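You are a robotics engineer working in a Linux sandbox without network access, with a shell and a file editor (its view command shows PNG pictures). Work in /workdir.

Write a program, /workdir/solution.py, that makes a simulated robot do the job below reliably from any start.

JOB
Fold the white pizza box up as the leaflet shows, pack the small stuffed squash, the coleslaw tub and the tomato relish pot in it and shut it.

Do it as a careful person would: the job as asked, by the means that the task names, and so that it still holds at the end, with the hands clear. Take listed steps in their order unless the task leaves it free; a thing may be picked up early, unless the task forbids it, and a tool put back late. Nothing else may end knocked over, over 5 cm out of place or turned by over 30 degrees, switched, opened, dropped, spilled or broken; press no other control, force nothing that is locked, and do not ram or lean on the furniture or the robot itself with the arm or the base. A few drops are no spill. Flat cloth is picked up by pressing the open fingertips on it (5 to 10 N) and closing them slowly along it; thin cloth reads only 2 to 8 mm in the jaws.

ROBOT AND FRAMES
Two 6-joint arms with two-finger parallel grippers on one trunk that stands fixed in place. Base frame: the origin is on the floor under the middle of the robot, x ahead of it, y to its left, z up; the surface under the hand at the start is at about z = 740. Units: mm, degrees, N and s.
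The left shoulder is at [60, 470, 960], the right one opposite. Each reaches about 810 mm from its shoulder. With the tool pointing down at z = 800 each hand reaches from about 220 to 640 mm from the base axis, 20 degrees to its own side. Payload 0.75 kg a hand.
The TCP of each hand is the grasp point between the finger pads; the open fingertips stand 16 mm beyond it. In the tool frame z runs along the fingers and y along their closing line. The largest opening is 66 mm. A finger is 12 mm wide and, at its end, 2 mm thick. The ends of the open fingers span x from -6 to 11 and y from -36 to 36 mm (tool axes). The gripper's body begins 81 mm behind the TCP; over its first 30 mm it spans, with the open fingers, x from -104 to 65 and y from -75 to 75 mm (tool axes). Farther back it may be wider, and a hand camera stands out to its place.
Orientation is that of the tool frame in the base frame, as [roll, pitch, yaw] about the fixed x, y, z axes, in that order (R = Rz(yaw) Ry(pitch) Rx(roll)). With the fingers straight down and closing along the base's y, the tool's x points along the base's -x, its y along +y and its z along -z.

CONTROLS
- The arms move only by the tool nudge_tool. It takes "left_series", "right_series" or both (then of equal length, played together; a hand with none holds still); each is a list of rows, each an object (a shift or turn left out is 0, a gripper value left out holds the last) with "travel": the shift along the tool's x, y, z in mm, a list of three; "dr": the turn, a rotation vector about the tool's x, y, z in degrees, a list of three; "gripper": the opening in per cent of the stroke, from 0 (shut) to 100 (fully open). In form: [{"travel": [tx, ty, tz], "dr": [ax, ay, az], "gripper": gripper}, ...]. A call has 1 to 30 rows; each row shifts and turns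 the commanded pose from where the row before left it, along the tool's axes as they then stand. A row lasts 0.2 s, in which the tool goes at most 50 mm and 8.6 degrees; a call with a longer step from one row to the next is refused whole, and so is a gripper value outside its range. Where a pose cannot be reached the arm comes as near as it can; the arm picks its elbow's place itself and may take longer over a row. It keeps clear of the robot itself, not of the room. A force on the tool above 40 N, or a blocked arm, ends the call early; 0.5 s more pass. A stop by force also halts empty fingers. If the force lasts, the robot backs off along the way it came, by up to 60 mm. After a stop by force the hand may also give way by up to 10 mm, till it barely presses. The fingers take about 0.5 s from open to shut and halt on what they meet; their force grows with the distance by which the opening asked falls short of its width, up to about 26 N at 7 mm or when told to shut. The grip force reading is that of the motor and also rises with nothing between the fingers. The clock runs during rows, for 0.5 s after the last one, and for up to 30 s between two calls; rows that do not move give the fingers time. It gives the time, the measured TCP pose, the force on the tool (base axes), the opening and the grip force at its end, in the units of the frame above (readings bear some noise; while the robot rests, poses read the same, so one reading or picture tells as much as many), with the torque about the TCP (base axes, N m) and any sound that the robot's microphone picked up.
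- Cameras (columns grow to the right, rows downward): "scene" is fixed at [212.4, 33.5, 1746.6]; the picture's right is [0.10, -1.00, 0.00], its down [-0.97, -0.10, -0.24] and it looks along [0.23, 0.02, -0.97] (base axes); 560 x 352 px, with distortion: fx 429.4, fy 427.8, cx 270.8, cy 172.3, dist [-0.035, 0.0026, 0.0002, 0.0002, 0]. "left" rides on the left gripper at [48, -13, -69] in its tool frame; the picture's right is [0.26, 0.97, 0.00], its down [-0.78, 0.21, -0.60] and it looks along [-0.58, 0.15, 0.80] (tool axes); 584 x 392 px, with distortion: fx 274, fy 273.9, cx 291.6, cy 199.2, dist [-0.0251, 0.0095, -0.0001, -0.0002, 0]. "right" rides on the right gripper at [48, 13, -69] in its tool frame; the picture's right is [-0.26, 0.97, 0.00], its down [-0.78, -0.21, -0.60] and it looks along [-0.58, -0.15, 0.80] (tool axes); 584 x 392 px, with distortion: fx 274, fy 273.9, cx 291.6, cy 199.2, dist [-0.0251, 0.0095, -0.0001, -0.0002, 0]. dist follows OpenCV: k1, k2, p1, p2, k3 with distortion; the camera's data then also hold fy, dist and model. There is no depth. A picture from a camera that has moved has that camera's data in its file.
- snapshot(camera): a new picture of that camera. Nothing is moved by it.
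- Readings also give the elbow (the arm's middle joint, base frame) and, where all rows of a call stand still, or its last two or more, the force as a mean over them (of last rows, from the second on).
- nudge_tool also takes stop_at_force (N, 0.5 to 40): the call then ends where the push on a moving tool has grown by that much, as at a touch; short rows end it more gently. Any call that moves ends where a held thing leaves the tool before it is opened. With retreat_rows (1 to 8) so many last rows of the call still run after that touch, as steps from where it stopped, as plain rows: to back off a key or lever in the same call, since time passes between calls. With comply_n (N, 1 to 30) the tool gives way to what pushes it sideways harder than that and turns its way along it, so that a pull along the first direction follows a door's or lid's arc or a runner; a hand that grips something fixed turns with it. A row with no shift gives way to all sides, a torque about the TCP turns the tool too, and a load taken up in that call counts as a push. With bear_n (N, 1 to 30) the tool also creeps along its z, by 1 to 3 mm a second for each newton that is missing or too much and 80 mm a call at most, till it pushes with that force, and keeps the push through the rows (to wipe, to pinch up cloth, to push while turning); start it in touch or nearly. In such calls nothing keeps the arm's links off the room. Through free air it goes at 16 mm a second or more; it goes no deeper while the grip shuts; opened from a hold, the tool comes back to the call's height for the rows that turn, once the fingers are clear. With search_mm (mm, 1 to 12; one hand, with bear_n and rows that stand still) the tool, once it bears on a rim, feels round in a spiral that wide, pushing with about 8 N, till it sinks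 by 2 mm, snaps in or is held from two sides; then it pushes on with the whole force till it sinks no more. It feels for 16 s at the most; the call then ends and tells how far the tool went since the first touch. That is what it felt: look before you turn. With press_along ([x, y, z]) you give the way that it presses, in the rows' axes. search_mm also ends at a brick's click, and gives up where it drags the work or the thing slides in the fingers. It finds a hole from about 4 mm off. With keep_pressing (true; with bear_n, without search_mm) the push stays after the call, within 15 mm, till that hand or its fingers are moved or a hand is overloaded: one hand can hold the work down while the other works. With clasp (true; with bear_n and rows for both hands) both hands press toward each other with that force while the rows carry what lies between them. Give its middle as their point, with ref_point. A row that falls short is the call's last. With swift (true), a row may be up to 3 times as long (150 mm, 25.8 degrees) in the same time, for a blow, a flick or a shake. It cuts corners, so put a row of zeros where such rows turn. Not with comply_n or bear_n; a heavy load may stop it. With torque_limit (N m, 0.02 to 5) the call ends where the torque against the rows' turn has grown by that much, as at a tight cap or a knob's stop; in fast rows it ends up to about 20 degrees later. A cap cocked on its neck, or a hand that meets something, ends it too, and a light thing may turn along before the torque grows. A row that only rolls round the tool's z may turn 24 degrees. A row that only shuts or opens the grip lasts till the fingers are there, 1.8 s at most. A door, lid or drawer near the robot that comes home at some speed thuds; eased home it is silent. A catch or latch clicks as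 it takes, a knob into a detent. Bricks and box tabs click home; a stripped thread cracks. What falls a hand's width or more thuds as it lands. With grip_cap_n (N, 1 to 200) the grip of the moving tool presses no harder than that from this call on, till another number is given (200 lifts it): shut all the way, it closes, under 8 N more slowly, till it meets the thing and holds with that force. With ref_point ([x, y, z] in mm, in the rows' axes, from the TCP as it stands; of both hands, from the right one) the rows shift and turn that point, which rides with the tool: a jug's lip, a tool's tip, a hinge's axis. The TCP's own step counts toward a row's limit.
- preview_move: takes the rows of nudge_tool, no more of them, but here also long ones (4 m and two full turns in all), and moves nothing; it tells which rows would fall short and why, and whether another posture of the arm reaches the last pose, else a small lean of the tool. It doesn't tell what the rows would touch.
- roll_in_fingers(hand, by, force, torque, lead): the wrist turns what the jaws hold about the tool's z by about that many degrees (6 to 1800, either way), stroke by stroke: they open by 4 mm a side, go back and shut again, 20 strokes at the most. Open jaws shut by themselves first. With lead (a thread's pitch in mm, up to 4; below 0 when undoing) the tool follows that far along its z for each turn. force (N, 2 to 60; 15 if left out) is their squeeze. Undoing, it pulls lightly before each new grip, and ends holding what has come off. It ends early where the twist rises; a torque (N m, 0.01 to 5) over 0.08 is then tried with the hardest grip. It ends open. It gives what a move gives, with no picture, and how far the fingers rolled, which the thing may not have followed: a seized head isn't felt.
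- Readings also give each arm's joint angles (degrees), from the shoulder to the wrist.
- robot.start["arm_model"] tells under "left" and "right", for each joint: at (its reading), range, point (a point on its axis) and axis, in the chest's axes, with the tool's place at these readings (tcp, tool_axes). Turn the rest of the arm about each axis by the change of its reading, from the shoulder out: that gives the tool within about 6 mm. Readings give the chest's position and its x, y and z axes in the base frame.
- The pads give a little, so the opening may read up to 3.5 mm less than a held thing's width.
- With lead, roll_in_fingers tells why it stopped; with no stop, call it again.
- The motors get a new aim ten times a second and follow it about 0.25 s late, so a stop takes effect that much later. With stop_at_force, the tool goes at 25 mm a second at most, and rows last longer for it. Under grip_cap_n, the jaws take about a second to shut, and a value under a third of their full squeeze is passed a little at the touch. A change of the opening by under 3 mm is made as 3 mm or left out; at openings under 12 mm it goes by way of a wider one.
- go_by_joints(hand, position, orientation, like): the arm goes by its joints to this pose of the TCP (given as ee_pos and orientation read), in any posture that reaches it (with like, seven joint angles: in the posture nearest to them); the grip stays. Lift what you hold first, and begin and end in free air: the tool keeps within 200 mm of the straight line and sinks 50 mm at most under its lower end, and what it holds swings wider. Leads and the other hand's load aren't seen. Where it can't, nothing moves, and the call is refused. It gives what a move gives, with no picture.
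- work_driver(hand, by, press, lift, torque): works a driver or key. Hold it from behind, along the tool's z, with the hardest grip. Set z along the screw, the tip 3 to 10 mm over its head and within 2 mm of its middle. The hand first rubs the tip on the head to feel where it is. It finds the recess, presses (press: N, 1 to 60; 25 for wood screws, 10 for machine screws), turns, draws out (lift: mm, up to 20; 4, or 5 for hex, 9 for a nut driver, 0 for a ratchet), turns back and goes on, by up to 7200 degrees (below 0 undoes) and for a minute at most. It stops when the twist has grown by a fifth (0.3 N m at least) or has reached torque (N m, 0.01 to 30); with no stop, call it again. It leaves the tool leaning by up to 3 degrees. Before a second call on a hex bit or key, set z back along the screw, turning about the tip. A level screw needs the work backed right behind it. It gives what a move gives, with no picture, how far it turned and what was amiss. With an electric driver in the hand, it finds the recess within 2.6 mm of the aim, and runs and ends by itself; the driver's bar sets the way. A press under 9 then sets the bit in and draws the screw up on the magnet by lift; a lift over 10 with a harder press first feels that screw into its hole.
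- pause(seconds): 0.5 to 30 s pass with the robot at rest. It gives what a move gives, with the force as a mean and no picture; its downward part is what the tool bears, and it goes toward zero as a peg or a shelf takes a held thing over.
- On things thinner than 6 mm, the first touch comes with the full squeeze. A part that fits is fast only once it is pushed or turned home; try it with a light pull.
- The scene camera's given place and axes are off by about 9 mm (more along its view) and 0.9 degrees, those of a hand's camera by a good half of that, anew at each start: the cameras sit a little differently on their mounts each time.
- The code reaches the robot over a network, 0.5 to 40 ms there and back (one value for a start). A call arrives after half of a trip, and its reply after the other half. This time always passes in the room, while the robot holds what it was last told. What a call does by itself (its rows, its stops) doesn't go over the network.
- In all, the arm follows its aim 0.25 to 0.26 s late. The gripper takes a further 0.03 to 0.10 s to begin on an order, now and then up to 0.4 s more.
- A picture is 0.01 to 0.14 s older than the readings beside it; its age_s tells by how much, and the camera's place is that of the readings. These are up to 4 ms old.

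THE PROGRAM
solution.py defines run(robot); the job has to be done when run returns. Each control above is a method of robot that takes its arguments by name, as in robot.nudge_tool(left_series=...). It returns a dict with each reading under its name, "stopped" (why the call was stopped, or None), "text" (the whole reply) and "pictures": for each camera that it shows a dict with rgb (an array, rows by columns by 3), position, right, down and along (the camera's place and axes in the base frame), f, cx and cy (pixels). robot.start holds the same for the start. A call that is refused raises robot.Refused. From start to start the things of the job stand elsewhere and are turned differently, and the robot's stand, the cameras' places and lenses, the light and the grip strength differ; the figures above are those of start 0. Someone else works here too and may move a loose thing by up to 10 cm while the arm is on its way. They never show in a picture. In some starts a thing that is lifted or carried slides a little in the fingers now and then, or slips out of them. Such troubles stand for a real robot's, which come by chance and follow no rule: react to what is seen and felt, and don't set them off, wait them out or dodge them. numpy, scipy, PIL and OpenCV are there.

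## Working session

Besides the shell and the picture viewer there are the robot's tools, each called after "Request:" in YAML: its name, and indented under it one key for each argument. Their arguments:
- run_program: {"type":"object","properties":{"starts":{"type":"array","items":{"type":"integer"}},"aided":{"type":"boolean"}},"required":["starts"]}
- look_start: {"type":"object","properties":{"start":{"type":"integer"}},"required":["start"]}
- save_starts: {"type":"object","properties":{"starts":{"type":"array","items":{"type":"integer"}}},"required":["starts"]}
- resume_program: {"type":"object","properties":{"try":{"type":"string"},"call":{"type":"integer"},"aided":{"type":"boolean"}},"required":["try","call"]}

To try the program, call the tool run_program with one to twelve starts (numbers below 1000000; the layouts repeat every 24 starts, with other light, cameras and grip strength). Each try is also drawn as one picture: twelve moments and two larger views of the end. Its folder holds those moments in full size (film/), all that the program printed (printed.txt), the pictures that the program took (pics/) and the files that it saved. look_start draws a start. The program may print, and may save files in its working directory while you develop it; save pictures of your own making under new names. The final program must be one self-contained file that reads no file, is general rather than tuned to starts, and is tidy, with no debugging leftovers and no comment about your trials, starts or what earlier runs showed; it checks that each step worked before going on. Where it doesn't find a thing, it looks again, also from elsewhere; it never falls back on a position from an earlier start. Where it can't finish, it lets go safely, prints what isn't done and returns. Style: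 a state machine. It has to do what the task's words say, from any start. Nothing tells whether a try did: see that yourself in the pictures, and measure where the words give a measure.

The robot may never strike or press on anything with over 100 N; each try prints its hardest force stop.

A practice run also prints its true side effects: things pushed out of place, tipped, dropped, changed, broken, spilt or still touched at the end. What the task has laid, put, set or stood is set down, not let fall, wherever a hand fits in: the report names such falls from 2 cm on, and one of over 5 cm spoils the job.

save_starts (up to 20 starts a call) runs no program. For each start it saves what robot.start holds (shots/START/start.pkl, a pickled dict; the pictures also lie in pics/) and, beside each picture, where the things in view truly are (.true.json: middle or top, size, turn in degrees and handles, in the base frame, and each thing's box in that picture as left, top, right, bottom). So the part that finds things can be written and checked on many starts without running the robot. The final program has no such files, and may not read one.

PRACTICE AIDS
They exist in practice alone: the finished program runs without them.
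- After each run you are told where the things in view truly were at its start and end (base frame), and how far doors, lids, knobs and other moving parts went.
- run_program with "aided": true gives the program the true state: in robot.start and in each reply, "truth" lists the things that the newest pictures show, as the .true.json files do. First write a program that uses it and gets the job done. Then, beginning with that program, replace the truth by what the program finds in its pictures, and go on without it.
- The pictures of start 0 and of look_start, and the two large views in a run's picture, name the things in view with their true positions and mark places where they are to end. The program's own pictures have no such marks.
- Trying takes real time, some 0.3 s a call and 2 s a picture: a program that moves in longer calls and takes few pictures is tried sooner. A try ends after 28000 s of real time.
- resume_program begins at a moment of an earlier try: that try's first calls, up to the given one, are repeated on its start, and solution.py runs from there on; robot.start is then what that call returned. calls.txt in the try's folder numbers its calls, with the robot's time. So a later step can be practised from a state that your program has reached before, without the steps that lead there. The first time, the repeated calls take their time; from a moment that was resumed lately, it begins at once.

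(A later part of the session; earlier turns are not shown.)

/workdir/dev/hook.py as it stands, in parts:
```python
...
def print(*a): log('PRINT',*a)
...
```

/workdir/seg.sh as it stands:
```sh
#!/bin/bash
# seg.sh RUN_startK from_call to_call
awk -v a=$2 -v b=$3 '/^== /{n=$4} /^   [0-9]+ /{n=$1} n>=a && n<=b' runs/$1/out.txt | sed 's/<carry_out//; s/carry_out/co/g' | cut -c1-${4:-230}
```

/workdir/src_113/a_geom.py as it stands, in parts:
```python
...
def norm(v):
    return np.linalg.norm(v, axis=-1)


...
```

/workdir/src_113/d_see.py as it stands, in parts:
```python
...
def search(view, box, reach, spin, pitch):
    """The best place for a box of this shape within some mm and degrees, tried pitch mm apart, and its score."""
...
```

```bash
cd /workdir && sed -n 1,75p src/c_card.py
```

```text
# ---------------------------------------------------------------- the box

CARD = 2.8
SIDE_X, WALL_Y, EAR_Y, WALL = 101.5, 86.6, 83.3, 49.0
LID_X, LID_LENGTH = 97.3, 163.1
(BASE, NEAR_SIDE, FAR_SIDE, NEAR_FRONT_EAR, FAR_FRONT_EAR, NEAR_BACK_EAR, FAR_BACK_EAR,
 FRONT, TOP, INNER, BACK, LID, NEAR_WING, FAR_WING, FLAP) = range(15)
SIDES = {-1: NEAR_SIDE, 1: FAR_SIDE}
WINGS = {-1: NEAR_WING, 1: FAR_WING}
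EARS = {(-1, 1): NEAR_FRONT_EAR, (1, 1): FAR_FRONT_EAR, (-1, -1): NEAR_BACK_EAR, (1, -1): FAR_BACK_EAR}


class Panel(NamedTuple):
    """A panel of the flat blank: x points away from the robot and y to the front wall."""
    parent: int
    crease: np.ndarray
    out: np.ndarray
    outline: np.ndarray


def blank():
    def panel(parent, crease, out, outline, sx=1):
        flip = vec(sx, 1, 1)
        return Panel(parent, vec(*crease, CARD / 2) * flip, out * flip, (np.array(outline) * flip[:2])[::sx])

    def strip(near, near_y, far, far_y):
        return [(near, near_y), (far, far_y), (-far, far_y), (-near, near_y)]

    def pair(parent, crease, out, outline):
        return [panel(parent[sx] if isinstance(parent, dict) else parent, crease, out, outline, sx)
                for sx in (-1, 1)]

    return [
        panel(BASE, (0, 0), X, strip(SIDE_X, -WALL_Y, SIDE_X, WALL_Y)),
        *pair(BASE, (SIDE_X, 0), X, [(SIDE_X, -EAR_Y), (150.1, -EAR_Y), (150.1, EAR_Y), (SIDE_X, EAR_Y)]),
        *pair(SIDES, (126, EAR_Y), Y, [(104.4, EAR_Y), (148.2, EAR_Y), (148.2, 122), (138.2, 142.4), (104.4, 142.4)]),
        *pair(SIDES, (126, -EAR_Y), -Y,
              [(104.4, -140.1), (138.3, -140.1), (148.2, -120), (148.2, -EAR_Y), (104.4, -EAR_Y)]),
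        panel(BASE, (0, WALL_Y), Y, strip(SIDE_X, WALL_Y, SIDE_X, 135.6)),
        panel(FRONT, (0, 135.6), Y, strip(98.5, 135.6, 98.1, 142.4)),
        panel(TOP, (0, 142.4), Y, strip(98.1, 142.4, 95.7, 188.6)),
        panel(BASE, (0, -WALL_Y), -Y, strip(SIDE_X, -135.6, SIDE_X, -WALL_Y)),
        panel(BACK, (0, -135.6), -Y, strip(LID_X, -298.7, LID_X, -135.6)),
        *pair(LID, (LID_X, -232), X, [(LID_X, -292), (137.5, -276), (137.5, -186.5), (128.5, -169.5), (121, -158),
                                      (113, -149.5), (105, -144.5), (LID_X, -142.6)]),
        panel(LID, (0, -298.7), -Y, strip(80.4, -339.2, 92, -298.7))]


PANELS = blank()
TABS = [np.array([(39, 188.6), (73, 188.6), (73, 191.5), (39, 191.5)])[::sx] * (sx, 1) for sx in (-1, 1)]
SLOTS = [np.array([(38, 77), (38, 81.5), (74, 81.5), (74, 77)])[::sx] * (sx, 1) for sx in (-1, 1)]


def carried_by():
    """Which panels (rows) each crease (columns) carries."""
    table = np.eye(len(PANELS))
    for index, panel in enumerate(PANELS):
        table[index] = np.maximum(table[index], table[panel.parent])
    table[:, BASE] = 0
    return table


CARRIED = carried_by()


class Box(NamedTuple):
    """Where the box lies, how far each crease is bent, and how well that is known."""
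    centre: np.ndarray
    yaw: float
    angles: np.ndarray = np.zeros(len(PANELS))
    doubts: np.ndarray = np.full(len(PANELS), .7)

    @property
```

```bash
cd /workdir && ./seg.sh 113_start139 470 482 200; echo; ./seg.sh 113_start142 392 410 200; echo; grep -n -A14 "STEP Lock" runs/113_start140/out.txt | cut -c1-200 | sed 's/<carry_out//' | tail -12
```

```text
   470 roll_over:1802 r e [-0.8 -2.2 6.1] tip [-10.2 60.0 48.5] F [-1.6 1.9 26.9] op 38.4/4 nfe=103 ffe=105 wt=95 iw=11 box 380,-225 15
   471 free_ears:1813 r e [-2.8 -1.6 -1.6] tip [-11.9 60.2 48.7] F [2.2 4.2 6.2] op 38.2/4 nfe=98 ffe=96 fw=77 iw=9 box 381,-235 14
   472 free_ears:1819 r e [-2.1 -3.7 0.1] tip [-11.5 59.8 49.2] F [1.6 2.5 8.0] op 41.4/0 nfe=96 ffe=94 box 382,-238 14
   473 free_ears:1820 r e [-1.2 -3.9 -0.4] tip [-11.2 58.5 48.4] F [-4.9 -0.1 15.4] op 33.1/0 nfe=94 ffe=91 iw=12 box 382,-237 14
   474 free_ears:1824 r e [-1.4 -4.8 -0.5] tip [-10.1 91.3 49.4] F [-5.8 6.0 20.6] op 34.0/2 nfe=89 ffe=89 wt=100 iw=-0 box 383,-244 14
   475 free_ears:1824 r e [1.0 -8.2 0.1] tip [-9.8 87.8 50.1] F [-6.1 3.3 21.0] op 20.4/0 fw=82 box 386,-248 14
   476 free_ears:1827 r e [0.9 -10.1 0.3] tip [-9.7 85.8 50.0] F [-1.7 1.0 12.8] op 20.6/0 wt=94 iw=10 box 386,-248 14
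   477 step_off:1835<free_ears r e [5.1 -3.7 1.1] tip [-8.8 64.3 47.9] F [-2.4 0.6 12.8] op 19.4/0 box 390,-250 14
   478 step_off:1837<free_ears r e [6.4 -7.3 1.5] tip [-9.2 64.0 48.2] F [-1.4 -1.6 6.3] op 46.9/0 box 392,-253 14
   479 step_off:1838<free_ears r e [7.3 -11.9 -0.3] tip [-9.2 65.2 46.4] F [-7.4 -6.1 16.8] op 49.6/4 iw=14 box 392,-253 14
   480 step_off:1839<free_ears r e [7.6 -6.9 0.8] tip [-9.4 64.6 47.2] F [4.4 2.0 8.0] op 36.8/1 iw=11 box 392,-248 14
   481 roll_over:1802 r e [6.5 -1.2 5.4] tip [-9.5 64.1 47.0] F [7.8 3.1 13.3] op 36.5/1 box 392,-248 14
   482 withdraw:1363<give_up r e [-0.9 6.1 -4.4] tip [-11.0 112.8 110.3] F [-0.3 0.7 -2.3] op 65.9/0 ns=88 fs=86 nfe=85 ffe=84 fw=49 wt=84 iw=2 box 386,-249 14
  LOOK 98 right 37 0.92 blur 2.3 moved [-1.0 -9.7] 0.3 err [-1.5 1.9] 0.2 rise 0.5 [-0.1 0.2] ns 90(88)~2.2 fs 85(86)~1.2 nfe 80(85)~6.0 ffe 80(84)~6.0 fw 53(49)~1.5 wt 78(84)~3.7 iw 5(2)~3.7 0.9s

   392 push_up:1786 r e [3.5 -1.7 2.7] tip [-12.4 64.7 55.4] F [2.5 4.0 3.3] op 37.1/3 ns=87 fs=85 nfe=100 ffe=112 fw=79 wt=92 box 369,-287 -7
   393 push_up:1787 r e [1.7 -5.7 -0.5] tip [-13.8 63.0 52.0] F [1.7 3.7 3.7] op 36.4/1 ns=89 fs=89 nfe=96 ffe=108 fw=81 wt=95 box 368,-292 -7
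   394 push_up:1789 r e [2.3 -6.4 -0.4] tip [-12.6 66.7 51.0] F [2.4 6.1 5.3] op 36.0/0 nfe=90 ffe=89 fw=77 wt=97 iw=6 box 365,-313 -7
   395 roll_over:1802 r e [1.9 -0.5 7.9] tip [-12.7 66.0 49.7] F [2.0 3.3 19.2] op 36.4/0 wt=93 iw=13 box 365,-313 -7
   396 free_ears:1813 r e [-3.2 -1.8 -0.1] tip [-13.9 69.7 50.8] F [1.4 4.2 4.1] op 32.0/4 wt=96 iw=7 box 360,-323 -7
   397 free_ears:1819 r e [1.5 -7.8 0.2] tip [-13.3 68.3 51.6] F [1.1 2.8 4.2] op 35.4/0 box 363,-330 -7
   398 free_ears:1820 r e [3.2 -8.9 0.5] tip [-12.1 69.4 51.6] F [-3.0 -4.1 16.2] op 26.9/2 fw=75 box 363,-332 -7
   399 free_ears:1824 r e [1.5 -4.5 -0.3] tip [-11.8 94.2 50.6] F [-2.3 5.1 21.2] op 27.2/2 wt=102 iw=-3 box 361,-337 -7
   400 free_ears:1824 r e [1.8 -3.7 -0.2] tip [-11.9 93.1 50.7] F [-2.7 4.5 23.2] op 21.1/0 fw=78 box 361,-339 -7
   401 free_ears:1827 r e [1.9 -8.0 1.6] tip [-11.8 89.1 52.1] F [-1.8 1.5 10.7] op 21.1/0 fw=81 wt=95 iw=8 box 361,-340 -7
   402 step_off:1835<free_ears r e [8.3 -14.8 0.8] tip [-10.6 65.0 49.9] F [-0.5 2.9 9.8] op 20.1/0 box 365,-354 -7
   403 step_off:1837<free_ears r e [10.7 -21.0 -0.4] tip [-10.6 64.8 49.4] F [-1.4 -2.6 5.4] op 47.9/0 wt=93 iw=12 box 366,-361 -7
   404 step_off:1838<free_ears r e [10.9 -10.5 0.5] tip [-11.2 68.4 48.8] F [-0.9 -6.6 23.2] op 49.6/5 fw=78 wt=90 iw=18 box 368,-346 -7
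   405 step_off:1839<free_ears r e [9.3 -5.0 1.2] tip [-10.2 68.3 49.5] F [4.7 0.1 11.5] op 37.1/1 iw=16 box 368,-341 -6
   406 roll_over:1802 r e [8.7 -0.8 7.5] tip [-10.6 68.3 49.0] F [9.4 -0.6 18.9] op 37.1/2 box 368,-341 -6
   407 withdraw:1363<give_up r e [-9.1 13.9 -7.3] tip [-11.0 120.0 107.6] F [0.3 0.5 -3.2] op 66.0/0 ns=86 fs=86 nfe=84 ffe=84 fw=50 wt=80 iw=6 box 354,-334 -5
  LOOK 86 right FAILED box 354,-334 -5
   409 travel:442<find r e [9.2 5.2 12.9] tip [-57.8 -122.6 182.8] F [3.3 0.6 0.5] op 66.0/0 box 354,-334 -5
  LOOK 87 right 136 0.89 blur 1.1 moved [-6.7 -6.7] 1.9 err [-1.7 4.2] 0.5 rise 1.0 [0.0 -0.0] ns 86(86)~0.5 fs 85(86)~0.6 nfe 80(84)~6.0 ffe 83(84)~2.9 fw 53(50)~3.3 wt 77(80)~4.5 iw 5(6)~4.0 1.2s
== raise_front call 410 t 635 cpu 38 angles ns=86 fs=85 nfe=80 ffe=83 nbe=68 fbe=65 fw=53 wt=77 iw=5
== set_front call 410 t 635 cpu 38 angles ns=86 fs=85 nfe=80 ffe=83 nbe=68 fbe=65 fw=53 wt=77 iw=5
 STEP WallStroke {'crease': 'fw', 'finger': 1, 'middle': array([15.0, 86.6, 2.8])} margin 29 at [352.7 -329.6] -4 cpu 0.0

373-   337 home_in:420<push_up r e [0.1 -1.8 -1.1] tip [-6.5 123.7 70.0] F [-1.4 0.2 1.2] op 47.7/0 box 469,-211 42
374-   338 push_up:1784 r e [-1.0 -0.7 0.5] tip [-6.9 72.3 58.5] F [4.3 3.0 2.7] op 47.6/0 ns=80 fs=79 nfe=104 ffe=106 fw=72 wt=90 iw=2 box 486,-230 42
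375-   339 push_up:1786 r e [-1.4 -2.8 -1.9] tip [-7.3 57.3 50.6] F [4.2 1.3 2.4] op 36.0/2 ns=90 fs=90 nfe=121 ffe=122 fw=86 wt=92 box 489,-233 42
376-   340 push_up:1787 r e [-2.2 -2.2 -2.3] tip [-6.8 56.3 49.6] F [4.7 1.8 8.9] op 36.3/2 nfe=124 ffe=125 fw=88 box 489,-235 42
377-   341 roll_over:1802 r e [-1.8 -0.4 6.8] tip [-6.5 55.9 49.0] F [-8.2 5.4 31.1] op 36.2/3 ns=92 fs=92 box 489,-235 42
378-   342 free_ears:1813 r e [-2.5 6.2 -1.0] tip [-6.5 56.1 49.4] F [2.9 5.1 11.7] op 36.0/4 box 489,-236 42
379-   343 free_ears:1819 r e [-2.9 -15.3 0.0] tip [-6.3 54.2 49.8] F [-7.9 1.5 18.9] op 38.3/0 ns=89 nfe=90 ffe=123 iw=4 box 497,-246 42
380-   344 free_ears:1820 r e [-2.5 -13.0 0.6] tip [-6.5 53.6 49.8] F [-0.4 1.2 15.8] op 31.6/1 fs=90 ffe=89 wt=97 iw=1 box 496,-244 42
381-   345 free_ears:1824 r e [-2.7 -19.0 0.0] tip [-6.2 84.4 51.2] F [3.5 6.5 22.0] op 31.8/2 box 508,-261 40
382-   346 free_ears:1824 r e [-3.1 -22.6 0.0] tip [-5.9 83.1 51.1] F [-1.4 4.8 22.6] op 20.7/0 fw=90 box 512,-267 40
383-   347 free_ears:1827 r e [-2.7 -23.6 -0.1] tip [-5.4 82.2 50.8] F [-3.3 0.8 18.0] op 21.2/1 box 512,-267 40
384-   348 step_off:1835<free_ears r e [-1.4 -3.9 -4.4] tip [-3.5 56.7 43.0] F [-5.3 2.1 5.8] op 20.4/0 iw=11 box 512,-267 40
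```

```bash
cd /workdir/dev && cat > pv.py <<'EOF'
# table of free_ears phases
import sys,glob,re
import numpy as np
N='ns fs nfe ffe fw wt iw'.split()
for d in sorted(sum((glob.glob('../runs/%s_start*'%r) for r in sys.argv[1:]),[])):
    A=dict.fromkeys(N,0); cur=None; k=0; b0=None
    def flush():
        if cur and len(cur)>1: print(d[8:].replace('start',''),*cur)
    for l in open(d+'/out.txt'):
        if l.startswith(' STEP Lock'): flush(); cur=[l.split(' at ')[1].split(' cpu')[0]]; last=''; k=0
        m=re.match(r'   \d+ (\w+):(\d+)(<\w+)? r e \[(.*?)\] tip \[(.*?)\] F \[(.*?)\] op (\S+)',l)
        if m:
            for n,v in re.findall(r' (\w+)=(-?\d+)',l):
                if n in A: A[n]=int(v)
            b=np.array(re.search(r'box (-?\d+),(-?\d+)',l).groups(),float)
            e,t,F=(np.array(m.group(i).split(),float) for i in (4,5,6))
            if cur and m.group(1)=='free_ears':
                k+=1
                if k==3: cur.append('fw%d'%A['fw'])
                if k in(4,5,6): cur.append('| y%.0f F%.0f,%.0f s%.0f %d %d'%(t[1],F[1],F[2],np.linalg.norm(b-b0),A['fw'],A['wt']))
            elif cur and m.group(1)=='step_off':
                k+=1
                if k==10: cur.append('|| z%.0f %d %d'%(t[2],A['fw'],A['iw']))
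            elif cur and m.group(1)=='seat' and last!='seat': cur.append('OK'); last='seat'
            elif cur and m.group(3)=='<give_up' and k: cur.append('GIVEUP')
            b0=b
        if l.startswith('== '): flush(); cur=None
EOF
python3 pv.py 108 112 113
```

```text
108_100 [327.6 -122.3] 23 fw80 | y84 F5,22 s2 84 97 | y82 F4,22 s8 87 97 | y81 F2,10 s0 87 97 || z42 84 23 OK
108_102 [409.6 -209.2] 11 fw84 | y84 F6,25 s8 87 97 | y83 F5,25 s4 87 97 | y83 F2,13 s0 87 97 || z40 87 14 OK
108_104 [385.5 -184.8] 14 fw87 | y83 F7,21 s9 87 98 | y82 F6,23 s4 87 98 | y82 F2,10 s0 87 98 || z40 87 13 OK
108_105 [392.0 -251.0] 2 OK
108_109 [407.7 -207.3] 40 fw84 | y81 F9,22 s10 87 98 | y81 F7,24 s6 87 98 | y80 F2,14 s0 87 98 || z43 87 8 OK
108_111 [409.3 -151.5] 41 fw82 | y82 F8,22 s4 87 98 | y81 F4,20 s14 87 98 | y81 F-0,8 s1 87 98 || z44 87 8 OK
108_113 [414.6 -200.8] 34 fw86 | y74 F6,26 s11 91 97 | y74 F6,27 s5 91 97 | y74 F2,10 s0 91 97 || z43 87 11 OK
108_116 [489.1 -172.0] 33 OK
108_118 [357.8 -243.0] -2 fw79 | y89 F6,25 s0 84 97 | y86 F4,26 s3 88 97 | y86 F2,13 s0 88 97 || z40 88 15 OK
108_119 [419.2 -274.4] -6 fw81 | y83 F6,23 s0 87 98 | y82 F5,23 s10 87 98 | y82 F2,12 s0 87 98 || z43 87 10 OK
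108_97 [436.7 -197.9] 32 fw87 | y80 F6,22 s16 87 97 | y79 F5,22 s3 87 97 | y78 F0,5 s2 87 97 || z43 87 11 OK
108_99 [471.1 -215.7] 38 fw82 | y79 F5,13 s17 88 97 | y78 F3,16 s12 88 97 | y78 F0,14 s0 88 97 || z44 85 18 OK
112_120 [342.2 -179.6] 0 fw87 | y84 F6,23 s0 91 96 | y83 F2,25 s7 91 96 | y83 F2,13 s0 91 96 || z39 91 11 OK
112_121 [410.5 -261.4] -4 fw83 | y81 F7,23 s6 83 97 | y80 F4,23 s4 83 97 | y80 F2,14 s0 83 97 || z39 85 24 OK
112_122 [375.5 -128.9] 25 fw82 | y86 F8,22 s4 87 96 | y86 F5,24 s9 87 96 | y85 F2,11 s0 87 96 || z40 87 15 OK
112_123 [458.4 -210.9] 39 fw82 | y80 F5,11 s13 88 97 | y80 F5,20 s5 88 97 | y79 F1,14 s0 88 97 || z48 81 13 OK
112_124 [324.0 -178.2] 1 fw83 | y82 F5,21 s0 91 95 | y82 F3,22 s6 91 95 | y81 F2,8 s0 91 95 || z40 91 11 OK
112_125 [359.9 -215.3] 11 fw88 | y79 F7,24 s1 88 98 | y78 F4,27 s9 88 98 | y78 F1,14 s0 88 98 || z40 88 13 OK
112_126 [407.2 -208.0] 13 fw82 | y84 F8,22 s4 82 96 | y84 F5,23 s13 82 96 | y84 F1,14 s0 82 96 || z41 83 26 OK
112_127 [321.1 -150.2] 17 fw78 | y80 F7,23 s0 86 97 | y78 F4,23 s3 88 97 | y76 F0,14 s1 88 97 || z42 88 10 OK
112_128 [377.6 -225.8] 6 fw85 | y85 F7,24 s5 85 97 | y83 F4,26 s4 88 97 | y83 F3,13 s0 88 97 || z38 88 16 OK
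112_129 [394.5 -255.4] -5 fw82 | y82 F6,24 s5 82 94 | y82 F5,27 s6 82 94 | y82 F0,15 s0 82 94 || z40 84 28 OK
112_130 [387.0 -227.1] 5 fw85 | y87 F8,21 s5 85 96 | y86 F5,23 s5 85 96 | y86 F1,12 s0 85 96 || z40 86 14 OK
112_131 [381.0 -203.7] 4 fw82 | y90 F6,23 s7 82 99 | y90 F4,22 s5 82 99 | y89 F0,13 s3 82 94 || z43 84 23 OK
113_127 [320.8 -155.0] 17 fw78 | y79 F7,22 s0 87 98 | y77 F4,24 s6 89 98 | y76 F3,11 s0 89 98 || z40 89 12 OK
113_132 [427.6 -259.5] 0 fw86 | y84 F7,25 s0 86 98 | y84 F5,25 s9 88 98 | y83 F1,15 s0 88 98 || z41 88 14 OK
113_133 [435.5 -182.3] 31 fw84 | y81 F7,22 s13 87 98 | y81 F5,22 s9 87 98 | y80 F2,6 s0 87 98 || z41 87 12 OK
113_134 [381.4 -236.7] -1 fw77 | y90 F6,23 s4 79 98 | y86 F4,24 s2 84 98 | y85 F4,11 s0 84 96 || z42 86 17 OK
113_135 [422.3 -135.7] 37 fw84 | y82 F8,23 s13 87 97 | y81 F5,24 s5 89 97 | y81 F2,12 s0 89 97 || z44 89 8 OK
113_136 [324.7 -184.0] 5 fw83 | y83 F5,24 s7 83 98 | y83 F5,23 s4 83 98 | y83 F2,14 s1 83 96 || z40 85 24 OK
113_137 [425.6 -209.1] 37 fw85 | y76 F8,22 s12 87 98 | y76 F6,22 s11 87 98 | y75 F2,10 s1 87 98 || z43 87 10 OK
113_138 [431.5 -282.7] 1 fw79 | y86 F7,20 s4 83 99 | y83 F5,22 s4 86 99 | y82 F4,8 s0 86 96 || z42 87 10 OK
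113_139 [369.6 -179.4] 14 fw77 | y91 F6,21 s7 77 100 | y88 F3,21 s5 82 100 | y86 F1,13 s0 82 94 || z47 82 11 GIVEUP
113_139 [370.8 -175.1] 14 fw76 | y91 F7,22 s6 76 101 | y89 F4,23 s4 78 101 | y87 F-0,16 s2 78 95 || z48 80 15 GIVEUP
113_139 [363.7 -163.3] 15 fw76 | y89 F6,22 s4 80 98 | y90 F4,24 s11 80 98 | y88 F-0,16 s0 80 94 || z49 80 11 GIVEUP
113_139 [375.0 -174.2] 11 fw76 | y86 F6,22 s0 83 98 | y85 F2,24 s8 83 98 | y84 F1,12 s0 83 96 || z44 85 15 OK
113_140 [470.6 -206.0] 42 fw88 | y84 F6,22 s21 88 97 | y83 F5,23 s7 90 97 | y82 F1,18 s0 90 97 || z44 90 6 OK
113_141 [365.7 -135.4] 26 fw84 | y79 F4,23 s5 91 97 | y78 F5,22 s4 91 97 | y78 F2,11 s0 91 97 || z42 89 10 OK
113_142 [368.5 -246.3] -6 fw75 | y94 F5,21 s5 75 102 | y93 F4,23 s2 78 102 | y89 F2,11 s1 81 95 || z50 78 16 GIVEUP
113_142 [339.3 -272.3] 5 fw82 | y87 F8,26 s0 84 98 | y85 F3,26 s7 86 98 | y84 F1,12 s0 86 98 || z42 86 12 OK
```

```bash
cd /workdir; ls; wc -l src/*; cat build.sh
```

```text
build.sh
dev
last.sh
mk.sh
mont.py
pics
res.py
runs
seg.sh
shots
sol_100.py
solution.py
src
src_093
src_099
src_108
src_113
st.py
start0
sum.py
v
    93 src/a_geom.py
   368 src/b_arm.py
   191 src/c_card.py
   264 src/d_see.py
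   126 src/e_room.py
   418 src/f_work.py
   396 src/g_fold.py
   216 src/h_lid.py
   309 src/i_pack.py
   128 src/j_main.py
  2509 total
#!/bin/bash
# build.sh [dev file]: core.py = library for offline tests; solution.py = library (+ dev hook)
cd /workdir; cat src/*.py > dev/core.py; cat src/*.py ${1:+dev/$1.py} > solution.py
```

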